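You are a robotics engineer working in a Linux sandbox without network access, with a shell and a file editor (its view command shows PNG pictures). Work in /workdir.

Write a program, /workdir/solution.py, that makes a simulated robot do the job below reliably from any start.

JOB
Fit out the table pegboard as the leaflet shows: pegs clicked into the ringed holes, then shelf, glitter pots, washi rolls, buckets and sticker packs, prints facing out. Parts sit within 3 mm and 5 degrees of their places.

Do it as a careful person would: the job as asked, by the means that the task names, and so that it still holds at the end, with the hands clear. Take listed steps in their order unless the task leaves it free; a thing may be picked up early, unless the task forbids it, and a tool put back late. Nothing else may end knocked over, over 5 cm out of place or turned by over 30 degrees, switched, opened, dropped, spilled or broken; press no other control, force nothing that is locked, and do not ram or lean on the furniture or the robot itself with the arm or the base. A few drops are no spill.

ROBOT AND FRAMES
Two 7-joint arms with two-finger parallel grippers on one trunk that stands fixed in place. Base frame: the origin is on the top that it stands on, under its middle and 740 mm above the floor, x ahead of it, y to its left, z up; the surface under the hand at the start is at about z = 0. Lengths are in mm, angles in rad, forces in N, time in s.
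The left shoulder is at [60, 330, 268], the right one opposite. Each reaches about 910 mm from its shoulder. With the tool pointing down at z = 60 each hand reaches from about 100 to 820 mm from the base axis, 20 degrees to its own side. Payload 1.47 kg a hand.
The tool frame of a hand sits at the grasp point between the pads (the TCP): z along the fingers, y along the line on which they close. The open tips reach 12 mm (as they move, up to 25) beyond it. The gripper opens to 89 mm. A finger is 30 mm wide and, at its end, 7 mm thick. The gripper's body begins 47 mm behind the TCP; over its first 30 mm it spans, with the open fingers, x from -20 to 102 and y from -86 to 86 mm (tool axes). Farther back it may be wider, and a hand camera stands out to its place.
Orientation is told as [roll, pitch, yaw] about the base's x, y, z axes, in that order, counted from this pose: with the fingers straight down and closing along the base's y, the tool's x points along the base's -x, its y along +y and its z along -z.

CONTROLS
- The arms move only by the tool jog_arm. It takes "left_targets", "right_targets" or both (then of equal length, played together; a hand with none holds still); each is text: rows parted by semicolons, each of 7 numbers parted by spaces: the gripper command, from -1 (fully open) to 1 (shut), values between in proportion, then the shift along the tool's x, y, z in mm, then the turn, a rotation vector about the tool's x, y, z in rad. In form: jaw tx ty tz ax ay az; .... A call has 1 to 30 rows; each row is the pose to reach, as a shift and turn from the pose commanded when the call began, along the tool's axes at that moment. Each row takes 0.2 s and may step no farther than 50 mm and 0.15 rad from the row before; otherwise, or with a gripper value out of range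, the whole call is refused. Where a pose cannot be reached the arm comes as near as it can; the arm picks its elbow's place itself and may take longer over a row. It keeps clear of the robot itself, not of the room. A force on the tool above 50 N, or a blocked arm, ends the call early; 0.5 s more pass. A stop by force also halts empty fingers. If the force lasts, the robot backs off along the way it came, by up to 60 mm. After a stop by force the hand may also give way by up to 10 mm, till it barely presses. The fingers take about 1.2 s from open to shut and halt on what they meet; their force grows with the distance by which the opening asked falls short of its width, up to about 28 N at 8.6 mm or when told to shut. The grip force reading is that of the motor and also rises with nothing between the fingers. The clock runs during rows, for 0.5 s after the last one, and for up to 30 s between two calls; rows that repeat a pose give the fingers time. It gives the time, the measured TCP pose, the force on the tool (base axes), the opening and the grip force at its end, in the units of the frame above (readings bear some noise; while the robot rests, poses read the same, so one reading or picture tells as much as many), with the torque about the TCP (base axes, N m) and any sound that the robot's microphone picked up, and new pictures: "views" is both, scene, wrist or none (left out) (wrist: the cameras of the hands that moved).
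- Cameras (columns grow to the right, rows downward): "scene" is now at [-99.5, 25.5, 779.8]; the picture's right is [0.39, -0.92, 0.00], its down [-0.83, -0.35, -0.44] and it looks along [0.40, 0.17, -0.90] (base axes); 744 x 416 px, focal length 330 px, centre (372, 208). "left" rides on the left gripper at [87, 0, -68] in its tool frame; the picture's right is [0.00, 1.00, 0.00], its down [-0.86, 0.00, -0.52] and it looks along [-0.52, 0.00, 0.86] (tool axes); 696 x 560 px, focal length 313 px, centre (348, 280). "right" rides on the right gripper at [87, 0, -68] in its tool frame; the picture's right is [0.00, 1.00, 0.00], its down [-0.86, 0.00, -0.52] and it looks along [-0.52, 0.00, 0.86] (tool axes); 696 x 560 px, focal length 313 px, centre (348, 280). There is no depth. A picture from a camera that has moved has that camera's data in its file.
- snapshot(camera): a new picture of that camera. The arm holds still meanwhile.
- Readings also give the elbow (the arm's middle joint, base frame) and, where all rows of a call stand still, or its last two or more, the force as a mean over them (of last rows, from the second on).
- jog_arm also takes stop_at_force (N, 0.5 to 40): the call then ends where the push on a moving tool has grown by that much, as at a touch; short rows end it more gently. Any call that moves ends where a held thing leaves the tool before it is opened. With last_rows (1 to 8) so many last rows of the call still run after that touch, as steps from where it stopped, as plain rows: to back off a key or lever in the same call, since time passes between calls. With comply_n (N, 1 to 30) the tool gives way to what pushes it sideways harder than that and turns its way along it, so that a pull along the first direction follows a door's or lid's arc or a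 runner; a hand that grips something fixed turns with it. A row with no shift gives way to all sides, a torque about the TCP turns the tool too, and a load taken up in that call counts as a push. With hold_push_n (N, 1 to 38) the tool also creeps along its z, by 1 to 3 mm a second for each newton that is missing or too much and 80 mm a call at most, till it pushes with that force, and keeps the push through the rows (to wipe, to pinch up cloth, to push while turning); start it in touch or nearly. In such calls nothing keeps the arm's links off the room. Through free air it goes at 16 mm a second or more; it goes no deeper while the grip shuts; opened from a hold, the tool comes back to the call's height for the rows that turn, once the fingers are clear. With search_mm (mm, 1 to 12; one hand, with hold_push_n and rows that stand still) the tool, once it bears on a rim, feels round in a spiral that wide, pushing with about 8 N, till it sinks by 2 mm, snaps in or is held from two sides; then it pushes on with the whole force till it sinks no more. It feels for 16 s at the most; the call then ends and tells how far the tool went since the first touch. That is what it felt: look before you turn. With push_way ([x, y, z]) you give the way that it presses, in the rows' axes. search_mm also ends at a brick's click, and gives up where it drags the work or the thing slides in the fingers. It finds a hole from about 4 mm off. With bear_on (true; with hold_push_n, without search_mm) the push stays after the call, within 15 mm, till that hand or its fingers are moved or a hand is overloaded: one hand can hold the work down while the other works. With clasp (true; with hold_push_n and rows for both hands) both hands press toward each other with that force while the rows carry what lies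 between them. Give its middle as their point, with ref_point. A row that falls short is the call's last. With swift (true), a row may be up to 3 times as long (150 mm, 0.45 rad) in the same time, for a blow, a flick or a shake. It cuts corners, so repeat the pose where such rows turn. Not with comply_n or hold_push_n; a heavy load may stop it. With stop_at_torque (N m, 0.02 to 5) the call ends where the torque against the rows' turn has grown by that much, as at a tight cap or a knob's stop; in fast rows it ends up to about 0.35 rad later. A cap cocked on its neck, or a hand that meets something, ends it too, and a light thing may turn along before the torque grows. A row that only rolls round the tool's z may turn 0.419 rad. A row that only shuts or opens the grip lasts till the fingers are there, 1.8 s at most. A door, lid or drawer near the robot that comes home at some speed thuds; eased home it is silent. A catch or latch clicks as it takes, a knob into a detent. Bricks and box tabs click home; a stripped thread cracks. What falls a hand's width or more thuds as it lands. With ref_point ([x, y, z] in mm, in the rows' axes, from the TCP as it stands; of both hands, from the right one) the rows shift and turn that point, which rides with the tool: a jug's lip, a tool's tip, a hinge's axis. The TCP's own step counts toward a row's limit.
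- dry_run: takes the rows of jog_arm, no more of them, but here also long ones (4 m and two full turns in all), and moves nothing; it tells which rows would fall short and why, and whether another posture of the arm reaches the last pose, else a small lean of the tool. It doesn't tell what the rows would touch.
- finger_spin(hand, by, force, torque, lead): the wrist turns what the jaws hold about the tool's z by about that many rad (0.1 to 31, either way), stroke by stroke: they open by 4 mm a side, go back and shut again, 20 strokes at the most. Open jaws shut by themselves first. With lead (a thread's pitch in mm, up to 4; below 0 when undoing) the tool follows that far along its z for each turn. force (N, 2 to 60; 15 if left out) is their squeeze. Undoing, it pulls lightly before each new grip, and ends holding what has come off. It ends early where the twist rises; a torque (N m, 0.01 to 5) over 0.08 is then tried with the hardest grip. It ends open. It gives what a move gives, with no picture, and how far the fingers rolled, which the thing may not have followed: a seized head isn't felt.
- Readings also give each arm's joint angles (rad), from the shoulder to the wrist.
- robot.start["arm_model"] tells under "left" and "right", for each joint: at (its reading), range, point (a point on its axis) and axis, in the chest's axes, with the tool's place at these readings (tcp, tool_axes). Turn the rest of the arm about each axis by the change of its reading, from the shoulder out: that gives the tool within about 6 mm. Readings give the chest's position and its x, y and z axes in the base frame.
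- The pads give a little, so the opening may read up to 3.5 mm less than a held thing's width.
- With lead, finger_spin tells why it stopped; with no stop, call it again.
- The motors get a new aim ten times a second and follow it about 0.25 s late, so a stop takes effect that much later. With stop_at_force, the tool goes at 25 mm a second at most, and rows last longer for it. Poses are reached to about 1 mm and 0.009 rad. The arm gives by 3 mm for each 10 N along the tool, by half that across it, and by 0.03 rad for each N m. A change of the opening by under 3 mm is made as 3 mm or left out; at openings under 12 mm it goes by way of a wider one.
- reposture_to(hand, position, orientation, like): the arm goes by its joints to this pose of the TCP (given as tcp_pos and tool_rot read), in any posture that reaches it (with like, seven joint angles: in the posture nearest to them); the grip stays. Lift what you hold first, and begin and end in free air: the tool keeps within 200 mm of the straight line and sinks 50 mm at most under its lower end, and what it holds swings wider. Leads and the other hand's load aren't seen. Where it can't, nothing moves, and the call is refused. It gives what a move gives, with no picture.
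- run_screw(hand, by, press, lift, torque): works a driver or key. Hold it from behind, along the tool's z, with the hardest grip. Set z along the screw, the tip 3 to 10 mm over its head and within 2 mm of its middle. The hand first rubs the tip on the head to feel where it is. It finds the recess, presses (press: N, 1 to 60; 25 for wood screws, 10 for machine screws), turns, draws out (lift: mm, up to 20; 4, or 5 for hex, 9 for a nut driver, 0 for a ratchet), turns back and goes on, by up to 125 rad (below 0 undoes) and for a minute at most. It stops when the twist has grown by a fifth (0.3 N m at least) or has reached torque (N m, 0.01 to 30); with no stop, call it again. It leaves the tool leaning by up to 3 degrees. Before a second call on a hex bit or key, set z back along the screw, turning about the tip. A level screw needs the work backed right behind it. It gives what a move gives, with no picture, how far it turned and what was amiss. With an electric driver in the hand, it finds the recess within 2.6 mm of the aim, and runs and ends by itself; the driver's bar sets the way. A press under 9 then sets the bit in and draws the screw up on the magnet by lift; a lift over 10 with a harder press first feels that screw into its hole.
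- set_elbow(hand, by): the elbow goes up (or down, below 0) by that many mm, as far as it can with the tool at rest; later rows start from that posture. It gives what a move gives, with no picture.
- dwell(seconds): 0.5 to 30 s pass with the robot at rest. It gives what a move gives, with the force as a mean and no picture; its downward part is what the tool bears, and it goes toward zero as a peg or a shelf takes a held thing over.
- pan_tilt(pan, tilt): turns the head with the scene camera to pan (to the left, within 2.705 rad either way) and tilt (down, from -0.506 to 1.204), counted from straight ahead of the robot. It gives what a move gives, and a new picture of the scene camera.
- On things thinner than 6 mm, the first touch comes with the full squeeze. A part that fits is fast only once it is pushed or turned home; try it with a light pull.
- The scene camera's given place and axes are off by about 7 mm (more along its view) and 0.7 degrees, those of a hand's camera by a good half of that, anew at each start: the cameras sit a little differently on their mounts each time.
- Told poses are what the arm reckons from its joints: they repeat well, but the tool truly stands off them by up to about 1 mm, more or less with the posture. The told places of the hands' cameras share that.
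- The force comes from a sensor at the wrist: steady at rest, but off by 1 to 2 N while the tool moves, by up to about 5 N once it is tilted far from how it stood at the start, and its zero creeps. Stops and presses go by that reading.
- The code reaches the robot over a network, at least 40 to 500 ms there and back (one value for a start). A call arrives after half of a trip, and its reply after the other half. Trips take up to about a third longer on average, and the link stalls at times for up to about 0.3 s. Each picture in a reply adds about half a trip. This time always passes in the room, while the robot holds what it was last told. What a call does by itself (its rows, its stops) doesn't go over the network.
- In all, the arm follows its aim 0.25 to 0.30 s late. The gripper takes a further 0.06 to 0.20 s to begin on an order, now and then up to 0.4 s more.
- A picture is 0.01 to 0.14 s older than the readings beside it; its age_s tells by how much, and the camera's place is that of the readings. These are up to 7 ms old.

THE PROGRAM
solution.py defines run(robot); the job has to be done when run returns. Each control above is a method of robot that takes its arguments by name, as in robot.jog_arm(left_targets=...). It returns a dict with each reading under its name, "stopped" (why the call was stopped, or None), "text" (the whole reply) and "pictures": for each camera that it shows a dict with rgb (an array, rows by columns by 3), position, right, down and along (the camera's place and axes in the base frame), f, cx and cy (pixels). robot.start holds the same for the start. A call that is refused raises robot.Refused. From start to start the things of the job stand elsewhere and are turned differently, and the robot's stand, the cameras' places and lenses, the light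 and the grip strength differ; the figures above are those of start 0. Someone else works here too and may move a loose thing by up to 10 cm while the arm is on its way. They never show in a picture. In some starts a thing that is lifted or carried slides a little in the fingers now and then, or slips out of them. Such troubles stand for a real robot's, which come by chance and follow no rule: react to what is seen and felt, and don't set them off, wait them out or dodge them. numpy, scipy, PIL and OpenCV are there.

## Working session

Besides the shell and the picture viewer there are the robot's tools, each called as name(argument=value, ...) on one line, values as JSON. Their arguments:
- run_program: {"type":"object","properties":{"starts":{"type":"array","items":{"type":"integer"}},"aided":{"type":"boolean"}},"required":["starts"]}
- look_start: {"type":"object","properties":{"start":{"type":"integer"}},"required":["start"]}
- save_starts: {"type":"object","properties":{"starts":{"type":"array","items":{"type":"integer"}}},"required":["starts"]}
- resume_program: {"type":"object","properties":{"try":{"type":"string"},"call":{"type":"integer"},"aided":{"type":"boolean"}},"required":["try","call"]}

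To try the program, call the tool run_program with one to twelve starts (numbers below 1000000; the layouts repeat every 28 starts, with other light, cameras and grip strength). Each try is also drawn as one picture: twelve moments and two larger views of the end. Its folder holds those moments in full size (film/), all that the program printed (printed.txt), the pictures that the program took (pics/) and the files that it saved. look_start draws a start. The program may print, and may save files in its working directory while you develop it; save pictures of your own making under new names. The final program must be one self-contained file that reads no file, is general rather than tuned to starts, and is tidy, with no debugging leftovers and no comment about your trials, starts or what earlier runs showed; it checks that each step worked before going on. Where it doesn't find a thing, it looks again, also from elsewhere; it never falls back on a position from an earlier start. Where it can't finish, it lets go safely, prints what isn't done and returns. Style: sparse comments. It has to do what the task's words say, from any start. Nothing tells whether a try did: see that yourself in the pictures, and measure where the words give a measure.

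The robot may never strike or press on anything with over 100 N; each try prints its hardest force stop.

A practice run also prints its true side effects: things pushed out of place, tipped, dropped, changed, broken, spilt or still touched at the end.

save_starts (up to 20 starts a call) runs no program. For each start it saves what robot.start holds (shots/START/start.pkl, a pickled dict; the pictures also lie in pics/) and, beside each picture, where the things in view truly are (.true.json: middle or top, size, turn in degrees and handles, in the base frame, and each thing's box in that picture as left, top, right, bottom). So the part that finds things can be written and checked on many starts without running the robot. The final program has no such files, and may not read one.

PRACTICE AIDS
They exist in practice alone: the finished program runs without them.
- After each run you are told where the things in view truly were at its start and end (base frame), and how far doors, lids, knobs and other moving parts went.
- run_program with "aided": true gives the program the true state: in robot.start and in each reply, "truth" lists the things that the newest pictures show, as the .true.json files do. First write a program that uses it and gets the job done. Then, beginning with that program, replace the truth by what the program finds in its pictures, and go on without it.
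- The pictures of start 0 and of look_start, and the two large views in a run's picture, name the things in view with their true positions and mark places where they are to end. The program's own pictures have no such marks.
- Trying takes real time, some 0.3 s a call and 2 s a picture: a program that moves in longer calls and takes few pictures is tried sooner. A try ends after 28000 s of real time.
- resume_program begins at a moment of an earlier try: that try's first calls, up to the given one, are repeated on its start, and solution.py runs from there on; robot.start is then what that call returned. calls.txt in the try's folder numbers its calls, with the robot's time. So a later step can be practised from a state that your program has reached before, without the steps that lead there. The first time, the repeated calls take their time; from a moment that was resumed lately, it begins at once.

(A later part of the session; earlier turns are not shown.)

```bash
cd /workdir && cat parts/40_shapes.py parts/45_kinds.py
```

```text
# ---------------------------------------------------------------- shapes

def ring_of(count):
    angles = (np.arange(count) + 0.5) * 2 * np.pi / count
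    return np.stack([np.cos(angles), np.sin(angles), 0 * angles], 1)


def columns(*parts):
    parts = [np.atleast_2d(np.array(p, float)) for p in parts]
    return np.hstack([np.broadcast_to(p, (max(map(len, parts)), p.shape[1])) for p in parts])


def rim(centre, radius, count, face=Z, wall=True):
    """Edge samples (point, tangent, the normals on either side) of a level circle."""
    out = ring_of(count)
    return columns(centre + radius * out, np.cross(Z, out), face, out if wall else face)


def edge(a, b, one, other, count):
    a, b = np.array(a, float), np.array(b, float)
    return columns(a + (b - a) * ((np.arange(count) + 0.5) / count)[:, None], unit(b - a), one, other)


def cuboid(size, centre=(0, 0, 0), spacing=8.0):
    half, axes, rows = np.array(size, float) / 2, np.eye(3), []
    for i, s, t in itertools.product(range(3), (1, -1), (1, -1)):
        one, other = s * axes[i - 1], t * axes[i - 2]
        middle = centre + (one + other) * half
        rows.append(edge(middle - axes[i] * half, middle + axes[i] * half, one, other, int(size[i] / spacing + 0.5)))
    return np.vstack(rows)


def tube(centre, heights, radii):
    """Flank samples (point on the axis, axis, radius, slope) of an upright cylinder or cone."""
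    heights, radii = np.array(heights, float), np.broadcast_to(radii, len(heights))
    slope = (radii[-1] - radii[0]) / (heights[-1] - heights[0])
    return columns(centre + heights[:, None] * Z, Z, radii[:, None], slope)


def wall(height, radius, count):
    return columns(height * Z + radius * ring_of(count), ring_of(count))


def moved(T, rows):
    rows = rows.reshape(len(rows), -1, 3) @ T[:3, :3].T
    rows[:, 0] += T[:3, 3]
    return rows.reshape(len(rows), -1)


class Shape:
    """How a kind of thing looks and how much room it takes, in its own frame."""

    def __init__(self, edges, patches, solids=(), tubes=(), rests=(), spacing=6.0, sure=0.5):
        self.edges = np.vstack(edges)
        self.rests, self.spacing, self.sure = rests, spacing, sure
        self.tubes = np.vstack([np.zeros((0, 8)), *tubes])
        self.patches = patches
        self.solids = list(solids)

    def outline(self, eyes):
        """Points and tangents of the outline as seen from each eye, and which of them face it."""
        eyes = eyes[:, None]
        point, tangent, one, other = np.split(self.edges, 4, 1)
        sight = unit(eyes - point)
        facing = [np.maximum((sight * one).sum(2), (sight * other).sum(2)) > 0.08]
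        points, tangents = [np.broadcast_to(point, sight.shape)], [np.broadcast_to(tangent, sight.shape)]
        centre, axis, radius, slope = np.split(self.tubes, [3, 6, 7], 1)
        along = ((eyes - centre) * axis).sum(2, keepdims=True)
        across = eyes - centre - along * axis
        cosine = (radius + slope * along) / (norm(across, axis=2, keepdims=True) + 1e-9)
        for s in (1, -1):
            out = cosine * unit(across) + s * np.sqrt(np.clip(1 - cosine ** 2, 0, 1)) * np.cross(axis, unit(across))
            points.append(centre + radius * out)
            tangents.append(axis + slope * out)
            facing.append(abs(cosine[..., 0]) < 0.8)
        return np.concatenate(points, 1), np.concatenate(tangents, 1), np.concatenate(facing, 1)

    def at(self, pose):
        return [(pose @ T, half, is_round) for T, half, is_round in self.solids]

    def balls(self):
        rows = []
        for T, half, is_round in self.solids:
            radius = np.clip(half.min(), 5, 15)
            inner = np.maximum(half - radius, 0)
            grid = np.array(list(itertools.product(*(np.linspace(-h, h, int(np.ceil(h / radius)) + 1) for h in inner))))
            if is_round:
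                grid[:, :2] *= np.minimum(1, inner[0] / (norm(grid[:, :2], axis=1, keepdims=True) + 1e-9))
            rows.append(columns(apply(T, grid), radius * 1.2))
        return np.vstack(rows)


# The board's frame sits on its face at the middle hole of the lowest row: x into it, y left, z up.
PITCH, LOWEST_ROW = 70.0, 100.0
RINGED = [(0, 0), (1, 0), (2, 0), (4, 1), (6, 1), (0, 2), (2, 2), (4, 3), (6, 3)]
OUT_OF_BOARD = frame((0, 0, 0), -X, Z)


def hole(column, row):
    return np.array([0.0, (3 - column) * PITCH, row * PITCH])


def board_shape():
    edges, patches = [], {"teal": [], "dark": [], "yellow": [], "white": []}
    for place in itertools.product(range(7), range(4)):
        T = shift(hole(*place)) @ OUT_OF_BOARD
        edges.append(moved(T, rim(0 * Z, 11.2 if place in RINGED else 6.15, 12, wall=False)))
        if place in RINGED:
            patches["teal"].append(moved(T, columns(8.7 * ring_of(4), Z)))
        else:
            patches["dark"].append(moved(T, columns(0 * Z, Z)))
        patches["yellow" if place[1] % 2 else "white"].append(moved(T, columns(26 * ring_of(4), Z)))
    solids = [box(shift((150, 0, 77.5)), (303, 526, 357))] + [box(shift((14, s * 252, -94)), (150, 34, 13)) for s in (1, -1)]
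    return Shape(edges, {name: np.vstack(rows) for name, rows in patches.items()}, solids)


HOLES = np.array([hole(*place) for place in itertools.product(range(7), range(4))])
BOARD = board_shape()
BOARD_AFAR = Shape([BOARD.edges], {"dark": columns(HOLES, -X),
                                   "yellow": BOARD.patches["yellow"], "white": BOARD.patches["white"],
                                   **{f"{name} end {s}": columns([(0, s * y, z) for y in ys for z in (55, 85, 195, 225)], -X)
                                      for name, ys in (("yellow", (190, 230)), ("other", (256,))) for s in (1, -1)}})
BACK_WALL = box(shift((460, 0, 400)), (600, 4000, 2000))
LEAFLET = box(shift((-72, -525, -100)) @ turn(Y * 30 * DEG) @ shift((100, 0, 165)), (204, 470, 350))
CLOTHES = box(shift((-330, -900, -100)), (520, 860, 110))



Grasp = namedtuple("Grasp", "pose width gape cost")
DOWN = frame((0, 0, 0), -Z, X)
ON_SIDE, OVER = turn(Y * np.pi / 2), turn(X * np.pi)


def spins(count):
    return np.array([turn(Z * 2 * np.pi * k / count) for k in range(count)])


ROUND = np.vstack([spins(24), OVER @ spins(24)])


def grasps(points, tilts, bite, width, gape, cost=0.0, turns=(0, 180), axes=np.eye(4)):
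    """The tool comes down the z of axes, tilted about the line on which it closes; its tips pass each point by bite."""
    tip = np.interp(width, [40, 58, 75], [FINGERTIP, 22, 17.5])
    return [Grasp(shift(p) @ axes @ turn(Z * a * DEG) @ turn(Y * t * DEG) @ DOWN @ shift((bite - tip) * Z), width, gape, cost)
            for p, t, a in itertools.product(points, tilts, turns)]


def both(*values):
    return [s * v for v in values for s in ((1, -1) if v else (1,))]


def resting(height, pose=np.eye(4), yaws=1, period=360):
    return [turn(Z * k * period / yaws * DEG) @ shift(height * Z) @ pose for k in range(yaws)]


class Kind(Shape):
    """A shape that can be handled: its grasps, its like poses, the ways it can rest and its way onto the board."""

    def __init__(self, edges, patches, solids, tubes=(), rests=(), spacing=6.0, sure=0.6, stands=None, lean=np.eye(4), **handling):
        super().__init__(edges, patches, solids, tubes, rests, spacing, sure)
        self.stands, self.lean = stands or rests, lean
        self.load = self.balls()
        self.grasps, self.twins, self.falls, self.entry, self.lift = (handling[key] for key in ("grasps", "twins", "falls", "entry", "lift"))

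    def aligned(self, pose, to):
        """Of the poses in which the thing looks the same, the one that is turned least from to."""
        pose = max(pose @ self.twins, key=lambda T: np.trace(T[:3, :3].T @ to[:3, :3]))
        return frame(pose[:3, 3], pose[:3, 2], to[:3, 0]) if self.twins is ROUND else pose


def points_on(xs, ys, zs, normal):
    return columns(np.array(list(itertools.product(xs, ys, zs)), float), normal)


def rectangle(length, width, height, count):
    corners = [(a * length / 2, b * width / 2, height) for a, b in ((1, 1), (-1, 1), (-1, -1), (1, -1))]
    return np.vstack([edge(corners[i - 1], corners[i], Z, Z, count) for i in range(4)])


def handle(count):
    angles = np.linspace(0.2, np.pi - 0.2, count)
    centres = np.stack([28 * np.cos(angles), 0 * angles, 10 + 36.5 * np.sin(angles)], 1)
    return columns(centres, unit(np.stack([-28 * np.sin(angles), 0 * angles, 36.5 * np.cos(angles)], 1)), 1.5, 0)


def tray(edges, wood, insert):
    border = [(x, y) for x in both(1) for y in both(0, 0.4, 0.8)] + [(x, y) for y in both(1) for x in both(0, 0.4, 0.8)]
    inner, outer = (columns([(*np.where(np.abs(p) == 1, TRAY_INSIDE + d, TRAY_INSIDE) * p, z) for p in border], Z) for d, z in ((-9, 6), (14, 0)))
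    rims = [box(shift((x, 0, 6)), (5, 260, 13.5)) for x in both(137.5)] + [box(shift((0, y, 6)), (280, 5, 13.5)) for y in both(127.5)]
    return Shape([rectangle(*TRAY_INSIDE * 2, 12.5, 16), rectangle(279, 259, 12.5, 8), *edges], {"dim": inner, "light": outer, "wood": wood},
                 rims + [insert], rests=resting(0, yaws=48), spacing=16, sure=0.6)


TRAY_FLOOR, BLOCK_TOP, TRAY_INSIDE = 6.0, 24.0, np.array([135.5, 125.5])
BLOCK, RACK = shift((60, 45, 0)), shift((95, 0, TRAY_FLOOR)) @ turn(Z * np.pi / 2)
SOCKETS = [BLOCK @ shift((x, y, 48.5)) for x in (-45, 0, 45) for y in (-45, 0, 45)]
PEG_TRAY = tray([moved(BLOCK, rectangle(120, 120, BLOCK_TOP, 14))], moved(BLOCK, points_on(both(22, 55), both(22, 55), [BLOCK_TOP], Z)),
                box(BLOCK @ shift(15 * Z), (120, 120, 19)))
RACK_TRAY = tray([moved(RACK @ shift(y * Y), rectangle(200, 8.5, 16, 10)[np.r_[10:20, 30:40]]) for y in both(7.75)],
                 moved(RACK, points_on(np.linspace(-94, 94, 11), both(7.75), [16], Z)), box(RACK @ shift(8 * Z), (200, 25, 17)))

PEG = Kind(
    [rim(s * 42.3 * Z, 5.5, 14, s * Z) for s in (1, -1)],
    {"own": np.vstack([wall(h, 6, 6) for h in (-36, -18, 0, 18, 36)])},
    [drum(np.eye(4), 12, 85)], [tube(0 * Z, np.linspace(-38, 38, 12), 6)],
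    grasps=[g for tilts, cost in (([25], 0), ([12, 35], 0.3), ([-15, -25], 1.0)) for g in grasps([22.5 * Z], tilts, 17, 12, 28, cost, [0])]
    + grasps([12 * Z], [-66], -1.5, 12, 28, 3, [0]) + grasps([12 * Z], [-78], 1.5, 12, 28, 3, [0]),
    twins=ROUND, rests=[], spacing=5, sure=0.6, falls=resting(6, ON_SIDE, 24, 180) + resting(42.5),
    entry=[(-52, 0, 0)], lift=95)
PRESSES = [g for tilt in (0, *both(12, 22)) for g in grasps([42.5 * Z], [tilt], 0, 0, 0, abs(tilt) / 15, [0])]

POT = Kind(
    [rim(s * 22 * Z, 15, 22, s * Z) for s in (1, -1)],
    {"own": np.vstack([columns(s * 22 * Z + 9 * ring_of(5), s * Z) for s in (1, -1)] + [wall(h, 15, 8) for h in (-11, 11)]),
     "other": np.vstack([columns(36 * ring_of(8), s * Z) for s in (1, -1)])},
    [drum(np.eye(4), 30, 44)], [tube(0 * Z, np.linspace(-18, 18, 7), 15)],
    grasps=grasps([9 * Z], both(35), 10, 30, 43, 0, [0]) + grasps([9 * Z], both(22, 50), 10, 30, 43, 0.3, [0])
    + grasps([8 * Z], both(62), 6, 30, 43, 2, [0]),
    twins=ROUND, rests=resting(22), falls=resting(15, ON_SIDE, 18, 180),
    entry=[(-25, 0, 40), (0, 0, 12)], lift=60)

ROLL = Kind(
    [rim(s * 7.5 * Z, r, n, s * Z, r > 20) for s in (1, -1) for r, n in ((22, 24), (16.3, 16), (14.5, 16))],
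    {"own": np.vstack([columns(s * 7.5 * Z + 19.3 * ring_of(10), s * Z) for s in (1, -1)] + [wall(0, 22, 10)]),
     "core": np.vstack([columns(s * 7.5 * Z + 15.4 * ring_of(12), s * Z) for s in (1, -1)]),
     "other": np.vstack([columns(34 * ring_of(8), s * Z) for s in (1, -1)])},
    [drum(np.eye(4), 44, 15)], [tube(0 * Z, (-3, 3), 22)],
    grasps=[g for tilts, bite, cost in (([0], 4.5, 0), (both(12), 3, 0.1), (both(24), 0.5, 0.8), ([-55], 8, 3))
            for g in grasps([0 * Z], tilts, bite, 44, 56, cost, [0])],
    twins=ROUND, rests=resting(7.5), spacing=3.5, falls=resting(22, ON_SIDE, 12, 180),
    entry=[(-54, 0, 8.5), (0, 0, 6)], lift=55)

BUCKET = Kind(
    [rim(10 * Z, 25.5, 28, wall=False), rim(-48 * Z, 20, 16, -Z)],
    {"own": np.vstack([wall(h, r, 10) for h, r in ((-32, 21.5), (-15, 23), (2, 24.7))] + [columns(10 * Z + 24.8 * ring_of(10), Z)]),
     "dark": columns(10 * Z + 18 * ring_of(8), Z)},
    [drum(shift(-19 * Z), 51, 58), box(shift(29 * Z), (59, 5, 38))], [tube(0 * Z, np.linspace(-42, 4, 8), np.linspace(20.5, 25, 8)), handle(15)],
    grasps=[g for a in (0, *both(15, 30, 45, 67), 90) for t in both(*((45, 56, 68) if abs(a) < 50 else (68,)))
            for g in grasps([-(2 + 15 / np.sin(abs(t) * DEG)) * Z], [t], 11, 49.5, 70, abs(a) / 40 + abs(abs(t) - 56) / 40, [90 + a])],
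    twins=spins(2), rests=resting(48), spacing=4, sure=0.55, stands=resting(48, yaws=6, period=180),
    falls=resting(24.4, turn(Y * 84.5 * DEG) @ turn(Z * np.pi / 2), 24),
    entry=[(-50, 0, 14), (0, 0, 12)], lift=60)

PACK = Kind(
    [cuboid((62, 4, 95), spacing=6)] + [moved(shift((0, s * 2, 33)) @ turn(-X * s * np.pi / 2), rim(0 * Z, 8.5, 12, wall=False)) for s in (1, -1)],
    {"own": np.vstack([points_on(both(16, 27), [2 * s], (42, 34, 26), s * Y) for s in (1, -1)]
                      + [points_on(both(28.5), [2 * s], (10, -10), s * Y) for s in (1, -1)]),
     "vivid": points_on((0, *both(18.6)), [-2], (2.6, -16), -Y)},
    [box(np.eye(4), (62, 4, 95))],
    grasps=[g for tilts, bite, cost in (([0], 7, 0), (both(12), 5, 0.3), (both(22), 3, 0.8))
            for g in grasps([(x, 0, 39.5) for x in both(27)], tilts, bite, 4, 16, cost)]
    + [g for s in (1, -1) for g in grasps([-8 * Z], [0], 1.4, 62, 74, 3, both(90), turn(X * s * np.pi / 2))],
    twins=spins(1), rests=[], sure=0.55, falls=[T for s in (1, -1) for T in resting(2, turn(X * s * np.pi / 2), 30)],
    lean=shift(41.5 * Z) @ turn(X * 12.5 * DEG) @ shift(-41.5 * Z), entry=[(-58, 0, 2.5), (0, 0, 2.5)], lift=45)

SHELF = Kind(
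    [cuboid((190, 54, 15), (0, 0, 4))] + [rim((x, 0, 11.5), 16, 20, wall=False) for x in (-60, 0, 60)],
    {"own": np.vstack([points_on(both(30, 86), (-19, 0, 19), [11.5], Z), points_on((-60, 0, 60), both(22), [11.5], Z),
                       points_on(both(0, 30, 60), (-19, 0, 19), [-3.5], -Z)] + [points_on(both(20, 55, 85), [27 * s], [4], s * Y) for s in (1, -1)]),
     "other": np.vstack([points_on(xs, ys, [4], s * Z) for xs, ys in ((both(0, 70), both(44)), (both(112), both(12))) for s in (1, -1)])},
    [box(shift(4 * Z), (190, 54, 15))] + [box(shift((x, 0, -7.5)), (10, 54, 8)) for x in both(83)],
    grasps=grasps([(x, 0, 4) for x in both(42)], [0, *both(18, 34)], 4.5, 54, 70)
    + grasps([(x, 0, 4) for x in both(42)], [0, *both(12)], 3, 54, 70, 2, axes=OVER)
    + [g._replace(cost=abs(t) / 50 + abs(x) / 60) for x in (0, *both(30)) for t in (0, *both(18, 36, 52))
       for g in grasps([(x, 16, 4)], [t], 11, 15, 34, axes=turn(-X * np.pi / 2))],
    twins=spins(2), rests=resting(11.5, yaws=18, period=180), spacing=10, sure=0.67, stands=resting(11.5, yaws=6, period=180),
    falls=resting(11.5, OVER, 18, 180) + resting(27, turn(X * np.pi / 2), 36),
    entry=[(-60, 0, 18), (0, 0, 12)], lift=60)
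```

```bash
cd /workdir && cat parts/50_sight.py parts/60_eyes.py
```

```text
# ---------------------------------------------------------------- seeing

# hue and its tolerance in degrees, saturation range, brightness range (white is 1)
COLOURS = {
    "white": (0, 360, 0.0, 0.25, 0.5, 9), "dark": (0, 360, 0.0, 1.1, 0.0, 0.5), "yellow": (48, 14, 0.5, 1.1, 0.4, 9),
    "teal": (165, 30, 0.3, 1.1, 0.07, 9), "wood": (32, 8, 0.28, 0.82, 0.16, 9), "core": (0, 360, 0.0, 0.38, 0.4, 9),
    "gold": (37, 11, 0.76, 1.1, 0.14, 9), "pink": (340, 16, 0.3, 1.1, 0.14, 9), "blue": (220, 18, 0.5, 1.1, 0.1, 9),
    "black": (0, 360, 0.0, 1.1, 0.0, 0.22), "red": (3, 13, 0.5, 1.1, 0.09, 9), "vivid": (0, 360, 0.5, 1.1, 0.2, 9),
}
CELL = 4


def within(value, low, high, soft):
    return np.clip(np.minimum(value - low, high - value) / soft + 1, 0, 1)


def sample(image, uv):
    flat = (uv.reshape(-1, 2) - 0.5).astype(np.float32)
    flat = np.vstack([flat, np.zeros((-len(flat) % 1024 + 1024, 2), np.float32)]).reshape(-1, 1024, 2)
    values = cv2.remap(image, flat, None, cv2.INTER_LINEAR, borderMode=cv2.BORDER_REPLICATE)
    return values.reshape((-1,) + image.shape[2:])[:uv.size // 2].reshape(uv.shape[:-1] + image.shape[2:])


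class View:
    """One picture with the pose of its camera, and what of it the robot hides."""

    def __init__(self, picture, camera, mount, white, body):
        self.camera = camera
        self.told = frame(picture["position"], picture["along"], np.array(picture["right"], float))
        self.pose = self.told @ mount
        self.f, self.centre = picture["f"], np.array([picture["cx"], picture["cy"]], float)
        self.rgb = np.asarray(picture["rgb"])[..., :3]
        self.size = np.array(self.rgb.shape[1::-1])
        smooth = cv2.GaussianBlur(self.rgb.astype(np.float32), (0, 0), 0.7)
        self.slopes = [cv2.Sobel(smooth, cv2.CV_32F, i, 1 - i, ksize=3, scale=0.125) for i in (1, 0)]
        self.level = cv2.GaussianBlur(smooth.max(2), (0, 0), 2.0) + 30
        gx, gy = (g / self.level[..., None] for g in self.slopes)
        xx, xy, yy = (cv2.GaussianBlur((a * b).sum(2), (0, 0), 0.8) for a, b in ((gx, gx), (gx, gy), (gy, gy)))
        self.grain = np.dstack([xx - yy, 2 * xy]) / (xx + yy + 0.03 ** 2)[..., None]
        self.balance(white)
        self.body_depth = self.depth_of(placed(inv(self.pose), body))
        if camera in HANDS:
            self.body_depth[int(0.89 * len(self.body_depth)):] = 0

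    def balance(self, white=None):
        smooth = cv2.GaussianBlur(self.rgb.astype(np.float32), (0, 0), 0.8)
        if white is None:
            least = smooth.min(2)
            white = np.median(smooth[(least > np.percentile(least, 75)) & (least <= np.percentile(least, 92))], 0)
        self.hsv = cv2.cvtColor(smooth / np.float32(white), cv2.COLOR_RGB2HSV)
        contrast = self.level / cv2.blur(self.level, (41, 41))
        self.tints = {"dim": within(contrast, 0, 0.9, 0.12), "light": within(contrast, 1.05, 9, 0.12)}

    def depth_of(self, balls):
        u, v = np.meshgrid(*(np.arange(CELL / 2, n + CELL, CELL) for n in self.size))
        rays = unit(np.dstack([(u - self.centre[0]) / self.f, (v - self.centre[1]) / self.f, np.ones_like(u)])).astype(np.float32)
        balls = balls[(balls[:, 2] > -balls[:, 3] / 2) & (norm(balls[:, :3], axis=1) > balls[:, 3] + 22)].astype(np.float32)
        along = rays @ balls[:, :3].T
        hit = ((balls[:, :3] ** 2).sum(1) - along ** 2 < (balls[:, 3] + 1.5) ** 2) & (along > 0)
        return np.where(hit, along - 25, 1e4).min(2, initial=1e4)

    def tint(self, name):
        if name not in self.tints:
            hue, spread, pale, deep, dim, bright = COLOURS[name]
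            h, s, v = np.moveaxis(self.hsv, 2, 0)
            self.tints[name] = (within(wrap(h - hue, 360), -spread, spread, 8) * within(s, pale, deep, 0.1)
                                * within(np.sqrt(v), np.sqrt(dim), np.sqrt(bright), 0.1)).astype(np.float32)
        return self.tints[name]

    def pixels(self, points):
        return self.centre + self.f * points[..., :2] / np.maximum(points[..., 2:], 1)

    def shows(self, points, uv):
        """Whether points (camera frame) are in the picture and not behind the robot."""
        cell = (np.clip(uv, 0, self.size - 1) / CELL).astype(int)
        inside = (uv > 4).all(-1) & (uv < self.size - 4).all(-1) & (points[..., 2] > 20)
        return inside & (norm(points, axis=-1) < self.body_depth[cell[..., 1], cell[..., 0]])

    def sees(self, points):
        points = apply(inv(self.pose), points)
        return self.shows(points, self.pixels(points))

    def covered(self, points, solids):
        """Whether solids lie between points (base frame) and the camera."""
        if not solids or not len(points):
            return np.zeros(len(points), bool)
        to_eye = self.pose[:3, 3] - points
        along = np.minimum(np.r_[np.arange(6, 120, 5), np.arange(120, 330, 14)], norm(to_eye, axis=1)[:, None] - 25)
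        rays = points[:, None] + unit(to_eye)[:, None] * along[..., None]
        return clearance(np.dstack([rays, 0 * along]), solids) < 0

    def trace(self, shape, T):
        """The outline of a shape at poses T (camera frame): its points, pixels, normals and what is in sight."""
        local, tangents, facing = shape.outline(-np.einsum("nji,nj->ni", T[:, :3, :3], T[:, :3, 3]))
        points = apply(T, local)
        uv = self.pixels(points)
        way = unit(self.pixels(points + tangents @ np.swapaxes(T[:, :3, :3], 1, 2)) - uv)
        return local, points, uv, way[..., ::-1] * (1, -1), facing & self.shows(points, uv)

    def outline_match(self, shape, poses, solids=()):
        _, points, uv, normal, seen = self.trace(shape, inv(self.pose) @ poses)
        if solids:
            seen &= ~self.covered(apply(self.pose, points[0]), solids)
        grain = sample(self.grain, uv)
        match = grain[..., 0] * (normal[..., 0] ** 2 - normal[..., 1] ** 2) + 2 * grain[..., 1] * normal.prod(-1)
        return np.array([(np.maximum(match, 0) ** 2 * seen).mean(1), seen.mean(1)])

    def colour_match(self, shape, colour, poses, solids=()):
        """For each of the shape's colours, how much of it is right and how much is in sight."""
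        T, sums = inv(self.pose) @ poses, []
        for label, rows in shape.patches.items():
            name, points = label.split()[0], apply(T, rows[:, :3])
            uv = self.pixels(points)
            seen = self.shows(points, uv) & (np.einsum("nij,pj,npi->np", T[:, :3, :3], rows[:, 3:], unit(points), optimize=True) < -0.25)
            if solids:
                seen &= ~self.covered(apply(self.pose, points[0]), solids)
            match = sample(self.tint(colour if name in ("own", "other") else name), uv)
            sums.append([((1 - match if name == "other" else match) * seen).mean(1), seen.mean(1)])
        return np.array(sums)

    def edge_offsets(self, uv, normal, reach):
        """How far along each normal the likeliest edge lies (pixels), and how clear it is."""
        steps = np.linspace(-1, 1, 21)
        way = normal[..., ::-1] * (1, -1)
        at = uv[:, None, None] + (normal * reach[:, None])[:, None, None] * steps[:, None, None] + way[:, None, None] * [[-1.3], [0], [1.3]]
        slope = sum(sample(g, at).mean(2) * normal[:, i, None, None] for i, g in enumerate(self.slopes))
        slope = norm(slope, axis=2)
        strength = slope / sample(self.level, uv)[:, None]
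        strength = strength / (strength + 0.03)
        peaks = (slope[:, 1:-1] >= slope[:, :-2]) & (slope[:, 1:-1] > slope[:, 2:])
        merit = peaks * strength[:, 1:-1] ** 2 * np.exp(-steps[1:-1] ** 2)
        n, k = np.arange(len(uv)), merit.argmax(1) + 1
        before, top, after = slope[n, k - 1], slope[n, k], slope[n, k + 1]
        fraction = np.clip(0.5 * (before - after) / (before - 2 * top + after - 1e-9), -0.5, 0.5)
        return (steps[k] + fraction * 0.1) * reach, strength[n, k] ** 2 * peaks.any(1)


def nudge(x):
    return shift(x[:3]) @ turn(x[3:])


def adjust(sights, sigma, reaches, solids=(), start=0.0):
    """Values x, spread by sigma about zero, that lay outlines on edges. A sight is (view, shape, x -> pose in the camera)."""
    sigma = np.array(sigma, float)
    x, hidden = start / sigma, {}
    for reach in reaches:
        rows = []
        for n, (view, shape, place) in enumerate(sights):
            T = place(x * sigma)
            local, points, uv, normal, seen = (v[0] for v in view.trace(shape, T[None]))
            if n not in hidden:
                hidden[n] = view.covered(apply(view.pose, points), solids)
            local, points, uv, normal = (v[seen & ~hidden[n]] for v in (local, points, uv, normal))
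            if len(uv) < 4:
                continue
            span = np.maximum(reach * view.f / points[:, 2], 2.0)
            offset, clear = view.edge_offsets(uv, normal, span)
            slopes = [((view.pixels(apply(place((x + d) * sigma), local)) - uv) * normal).sum(1) * 100 for d in np.eye(len(x)) / 100]
            rows.append(np.column_stack([offset, clear * min(1, 120 / len(uv)), span, *slopes]))
        if not rows:
            break
        rows = np.vstack(rows)
        offset, clear, span, J = *rows[:, :3].T, rows[:, 3:]
        step = 0 * x
        for scale in (0.6, 0.4, 0.3, 0.25):
            weight = clear / (1 + ((offset - J @ step) / (scale * span)) ** 2) ** 2
            step = np.linalg.solve(J.T * weight @ J + np.eye(len(x)), J.T * weight @ offset - x)
        x = x + step
    return x * sigma


def fit(shape, pose, views, sigma, axes=np.eye(4), reaches=(5, 3, 1.5, 0.8, 0.8), solids=(), start=None):
    """The pose near the given one that suits the views best; sigma is its spread along and about the given axes."""
    pivot = shift(pose[:3, 3] - axes[:3, 3]) @ axes

    def changed(x):
        return pivot @ nudge(x) @ inv(pivot) @ pose

    sights = [(view, shape, lambda x, view=view: inv(view.pose) @ changed(x)) for view in views]
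    first = np.eye(4) if start is None else inv(pivot) @ start @ inv(pose) @ pivot
    return changed(adjust(sights, sigma, reaches, solids, np.r_[first[:3, 3], rotvec_of(first)]))


def likeness(shape, colour, poses, views, outline=True, solids=()):
    """How well a thing at each pose explains the views, by its colours and its outline: 0 to 1."""
    scores = []
    for some in np.array_split(poses, len(poses) // 4000 + 1):
        right, seen = np.swapaxes(sum(view.colour_match(shape, colour, some, solids) for view in views), 0, 1)
        score = ((right + 0.01) / (seen + 0.03)).prod(0) ** (1 / len(right))
        if outline:
            right, seen = sum(view.outline_match(shape, some, solids) for view in views)
            score = np.sqrt(score * right / (seen + 0.04))
        scores.append(score)
    return np.concatenate(scores)


def jitter(poses, sigma, copies, random, axes=np.eye(4)):
    poses = np.repeat(poses, copies, 0)
    noise = random.normal(0, 1, (len(poses), 6)) * sigma
    noise[::copies] = 0
    poses[:, :3, 3] += noise[:, :3] @ axes[:3, :3].T
    poses[:, :3, :3] = Rotation.from_rotvec(noise[:, 3:] @ axes[:3, :3].T).as_matrix() @ poses[:, :3, :3]
    return poses


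def locate(shape, colour, seeds, views, sigma, axes=np.eye(4), solids=(), count=3):
    """The likeliest poses near any of the seeds, as (likeness, pose), best first."""
    random, sigma = np.random.default_rng(0), np.array(sigma, float)
    poses = seeds[np.argsort(-likeness(shape, colour, seeds, views, False))[:900]]
    for keep, scale in ((150, 0.6), (60, 0.3), (200, 0)):
        poses = poses[np.argsort(-likeness(shape, colour, poses, views))[:keep]]
        if scale:
            poses = jitter(poses, sigma * scale, 6, random, axes)
    found = []
    while len(poses) and len(found) < count:
        pose = fit(shape, poses[0], views, sigma, axes, (3, 2, 1.2, 0.8, 0.8), solids)
        found.append((likeness(shape, colour, pose[None], views, True, solids)[0], pose))
        apart = norm(apply(poses, shape.edges[::7, :3]).mean(1) - apply(poses[0], shape.edges[::7, :3]).mean(0), axis=1)
        poses = poses[apart > 8]
    return sorted(found, key=lambda f: -f[0])


def relocate(shape, colour, pose, views, sigma, axes=np.eye(4), solids=(), count=900):
    """(likeness, pose) of a thing that is thought to be at pose, give or take sigma."""
    seeds = jitter(pose[None], np.array(sigma), count, np.random.default_rng(0), axes)
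    starts = seeds[np.argsort(-likeness(shape, colour, seeds, views))[:4]]
    poses = np.array([fit(shape, pose, views, sigma, axes, reaches, solids, start)
                      for start, reaches in [(pose, (4, 2.5, 1.5, 0.8, 0.8))] + [(T, (2, 1.2, 0.8, 0.8)) for T in starts]])
    scores = [likeness(shape, colour, T[None], views, True, solids)[0] for T in poses]
    return max(scores), poses[np.argmax(scores)]


def spread_over(xs, ys, zs, yaws, rest=np.eye(4)):
    grid = np.array(list(itertools.product(xs, ys, zs)), float).reshape(-1, 3)
    poses = np.tile(np.array([turn(Z * yaw) @ rest for yaw in yaws]), (len(grid), 1, 1))
    poses[:, :3, 3] += np.repeat(grid, len(yaws), 0)
    return poses



# ---------------------------------------------------------------- looking

SIGHT_TILT = turn(-X * 12 * DEG)
BOARD_SPREAD = np.array([8, 8, 4, 0.002, 0.002, 0.05])


def towards(azimuth, elevation):
    return heading(azimuth * DEG) * np.cos(elevation * DEG) + Z * np.sin(elevation * DEG)


class Eyes:
    """Takes pictures, and knows the board and how the hands' cameras truly sit."""

    def __init__(self, rig):
        self.rig = rig
        self.mount = dict.fromkeys(("scene", *HANDS), np.eye(4))
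        self.white = dict.fromkeys(("scene", *HANDS))
        self.told = {}
        for hand in HANDS:
            picture = rig.now["pictures"][hand]
            self.told[hand] = inv(rig.tool(hand)) @ frame(picture["position"], picture["along"], np.array(picture["right"], float))
        self.board, self.sightings = None, []

    def view(self, camera, picture=None):
        if picture is None:
            self.rig.come_to_rest()
            picture = self.rig.call("snapshot", camera=camera)["pictures"][camera]
        body = np.vstack([self.rig.body(hand, balls=hand_balls(self.rig.opening(hand))) for hand in HANDS])
        return View(picture, camera, self.mount[camera], self.white[camera], body)

    def aim(self, hand, target, eyes, costs=0.0, rolls=range(0, 360, 45)):
        """The easiest move that shows the target to the hand's camera from one of the given places."""
        paths, prices = [], []
        for eye, cost in zip(eyes, np.zeros(len(eyes)) + costs):
            upright = frame(eye, target - eye, np.cross(target - eye, Z + 0.01 * X))
            for roll in rolls:
                paths.append([upright @ turn(Z * roll * DEG) @ SIGHT_TILT @ inv(self.told[hand])])
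                prices.append(cost)
        return self.rig.choose(hand, paths, self.rig.tool_balls(hand), 25, costs=np.array(prices))

    def look(self, move):
        if move is None:
            raise Trouble("no place to look from")
        self.rig.travel(move.hand, move.first, move.path[0])
        return self.view(move.hand)

    def look_down(self, target, distance=340.0, elevations=(88, 75, 62), hands=None):
        """A picture of a spot on the table, by the hand that is nearer to it."""
        options = list(itertools.product(range(0, 360, 45), elevations))
        eyes = [target + towards(a, e) * distance for a, e in options]
        for hand in hands or sorted(HANDS, key=lambda h: norm(SHOULDER[h] - target) - 120 * self.rig.parked(OTHER[h])):
            try:
                self.rig.make_way(hand)
                return self.look(self.aim(hand, target, eyes, [abs(elevations[0] - e) / 20 for _, e in options]))
            except Trouble:
                continue
        return None

    def look_beside(self, hand):
        """A second picture from a short way to the side, for depth."""
        rig, tool = self.rig, self.rig.tool(hand)
        sides = sorted((1, -1), key=lambda s: s * tool[0, 1])
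        for side, (aside, up) in itertools.product(sides, ((80, 0), (80, 35), (55, 0), (55, 50))):
            T = shift(up * Z) @ tool @ shift(side * aside * Y)
            if rig.hand_room(line([tool, T])[2:], rig.tool_balls(hand)).min() > 10 and rig.can_follow(hand, [T]):
                rig.jog(hand, [T])
                view = self.view(hand)
                rig.jog(hand, [tool])
                return view
        return None

    def look_across(self, hand, points, hiders):
        """A picture, by the other hand, of points that lie at this hand's fingers."""
        rig, target = self.rig, points.mean(0)
        ways = np.array([towards(a, e) for a in range(116, 245, 16) for e in (12, 26, 40, 54, 68)])
        rays = columns((points[:, None] + ways[:, None, None] * np.r_[8:60:7, 60:230:20][:, None]).reshape(-1, 3), 0)
        rays = rays.reshape(len(ways), len(points), -1, 4)
        body = rig.body(hand, balls=hand_balls(rig.opening(hand)))
        hidden = np.array([np.minimum(ball_gap(some, body) - 3, clearance(some, hiders)) < 0 for some in rays]).mean(1)
        costs = 5 * hidden + 5 * np.maximum(0.65 - abs(ways @ rig.tool(hand)[:3, 1]), 0)
        options = [(way, cost, d) for way, cost in zip(ways, costs) if cost < costs.min() + 3 for d in (230, 320, 430)]
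        try:
            return self.look(self.aim(OTHER[hand], target, [target + way * d for way, _, d in options], [c + d / 120 for _, c, d in options]))
        except Trouble:
            return None

    def put_board(self, pose):
        self.board = pose
        self.rig.solids["board"] = BOARD.at(pose)
        self.rig.solids["surroundings"] = [(pose @ T, half, False) for T, half, _ in (BACK_WALL, LEAFLET, CLOTHES)]

    def find_board(self):
        seeds = spread_over(np.arange(440, 700, 8), np.arange(-400, 600, 8), [LOWEST_ROW], np.array([-8, 0, 8]) * DEG)
        picture = self.rig.now["pictures"]["scene"]
        for pan in (0.0, 0.4, -0.4, None):
            likely, pose = locate(BOARD_AFAR, "yellow", seeds, [self.view("scene", picture)], BOARD_SPREAD, count=1)[0]
            if likely > 0.4:
                pose[2, 3] = LOWEST_ROW
                return self.put_board(pose)
            if pan is None:
                raise Trouble("the pegboard was not found")
            picture = self.rig.call("pan_tilt", pan=pan, tilt=1.0)["pictures"]["scene"]

    def sight(self, view, guess=None, hiders=()):
        """Where a hand's view shows the board. Each good sighting betters the board's pose and the cameras' mounts."""
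        guess = self.board if guess is None else guess
        holes = apply(guess, HOLES)
        seen = view.sees(holes) & (unit(holes - view.pose[:3, 3]) @ guess[:3, 0] > 0.25) & ~view.covered(holes, hiders)
        if seen.sum() < 5:
            return None
        pose = fit(BOARD, guess, [view], (3, 3, 3, 0.01, 0.01, 0.01), guess, (3, 2, 1.2, 0.8, 0.8), hiders)
        if likeness(BOARD, None, pose[None], [view], True, hiders)[0] < 0.45:
            return None
        in_camera = inv(view.pose) @ pose
        focus = np.average(HOLES[seen], 0, norm(holes[seen] - view.pose[:3, 3], axis=1) ** -4)
        self.sightings.append((view.camera, view.told, in_camera, focus))
        self.calibrate()
        view.pose = view.told @ self.mount[view.camera]
        return view.pose @ in_camera

    def anchor(self, view, hiders):
        """Sets a view right by the board that it shows; returns what takes true poses to those that its arm tells."""
        board = self.sight(view, hiders=hiders)
        error = np.eye(4) if board is None else board @ inv(self.board)
        view.pose = inv(error) @ view.pose
        return error

    def calibrate(self):
        start = shift((*self.board[:2, 3], LOWEST_ROW))
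        sigma = np.r_[200, 200, 0.3, 0.0005, 0.0005, 0.1, np.tile([2.5, 2.5, 3.5, 0.005, 0.005, 0.005], 2)]

        def unpack(x):
            board, left, right = map(nudge, (x * sigma).reshape(3, 6))
            return start @ board, {"left": left, "right": right}

        def misses(x):
            board, mount = unpack(x)
            errors = np.array([inv(board) @ told @ mount[hand] @ in_camera for hand, told, in_camera, _ in self.sightings])
            shifts = [apply(error, focus) - focus for error, (*_, focus) in zip(errors, self.sightings)]
            return np.r_[np.ravel(shifts) / 0.6, rotvec_of(errors).ravel() / 0.002, x]

        board, mount = unpack(least_squares(misses, np.zeros(18), loss="soft_l1", f_scale=2, x_scale="jac", ftol=1e-4).x)
        self.put_board(board)
        self.mount.update(mount)

    def study_board(self, hand):
        """Looks at the board from unlike poses, and takes white from its stripes."""
        target = apply(self.board, hole(3, 1.4))
        target[1] += np.clip(SHOULDER[hand][1] - target[1], -90, 90)
        shades = []
        for azimuth, elevation, rolls in ((215, 25, (-70, -90)), (180, 40, (0, 180)), (145, 25, (70, 90)), (180, 25, (0, 45, -45)), (180, 55, (0, 180))):
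            options = list(itertools.product((0, 15, -15, 30, -30, 50, -50), (0, 15, 30), (260, 330, 420)))
            eyes = [target + towards(azimuth + a, elevation + e) * d for a, e, d in options]
            costs = [abs(a) / 15 + e / 20 + (d - 260) / 100 for a, e, d in options]
            try:
                view = self.look(self.aim(hand, target, eyes, costs, rolls))
            except Trouble:
                continue
            seeds = self.board @ spread_over(np.arange(-28, 29, 4), np.arange(-168, 169, 4), (-5, 0, 5), [0])
            pose = self.sight(view, locate(BOARD, None, seeds, [view], (4, 4, 4, 0.01, 0.01, 0.02), count=1)[0][1])
            if pose is not None:
                spots = apply(pose, BOARD.patches["white"][:, :3])
                shades.append(sample(view.rgb, view.pixels(apply(inv(view.pose), spots[view.sees(spots)]))))
            if len(shades) == 3:
                break
        if not shades:
            raise Trouble(f"the {hand} camera does not see the pegboard")
        self.white[hand] = np.median(np.vstack(shades), 0)
```

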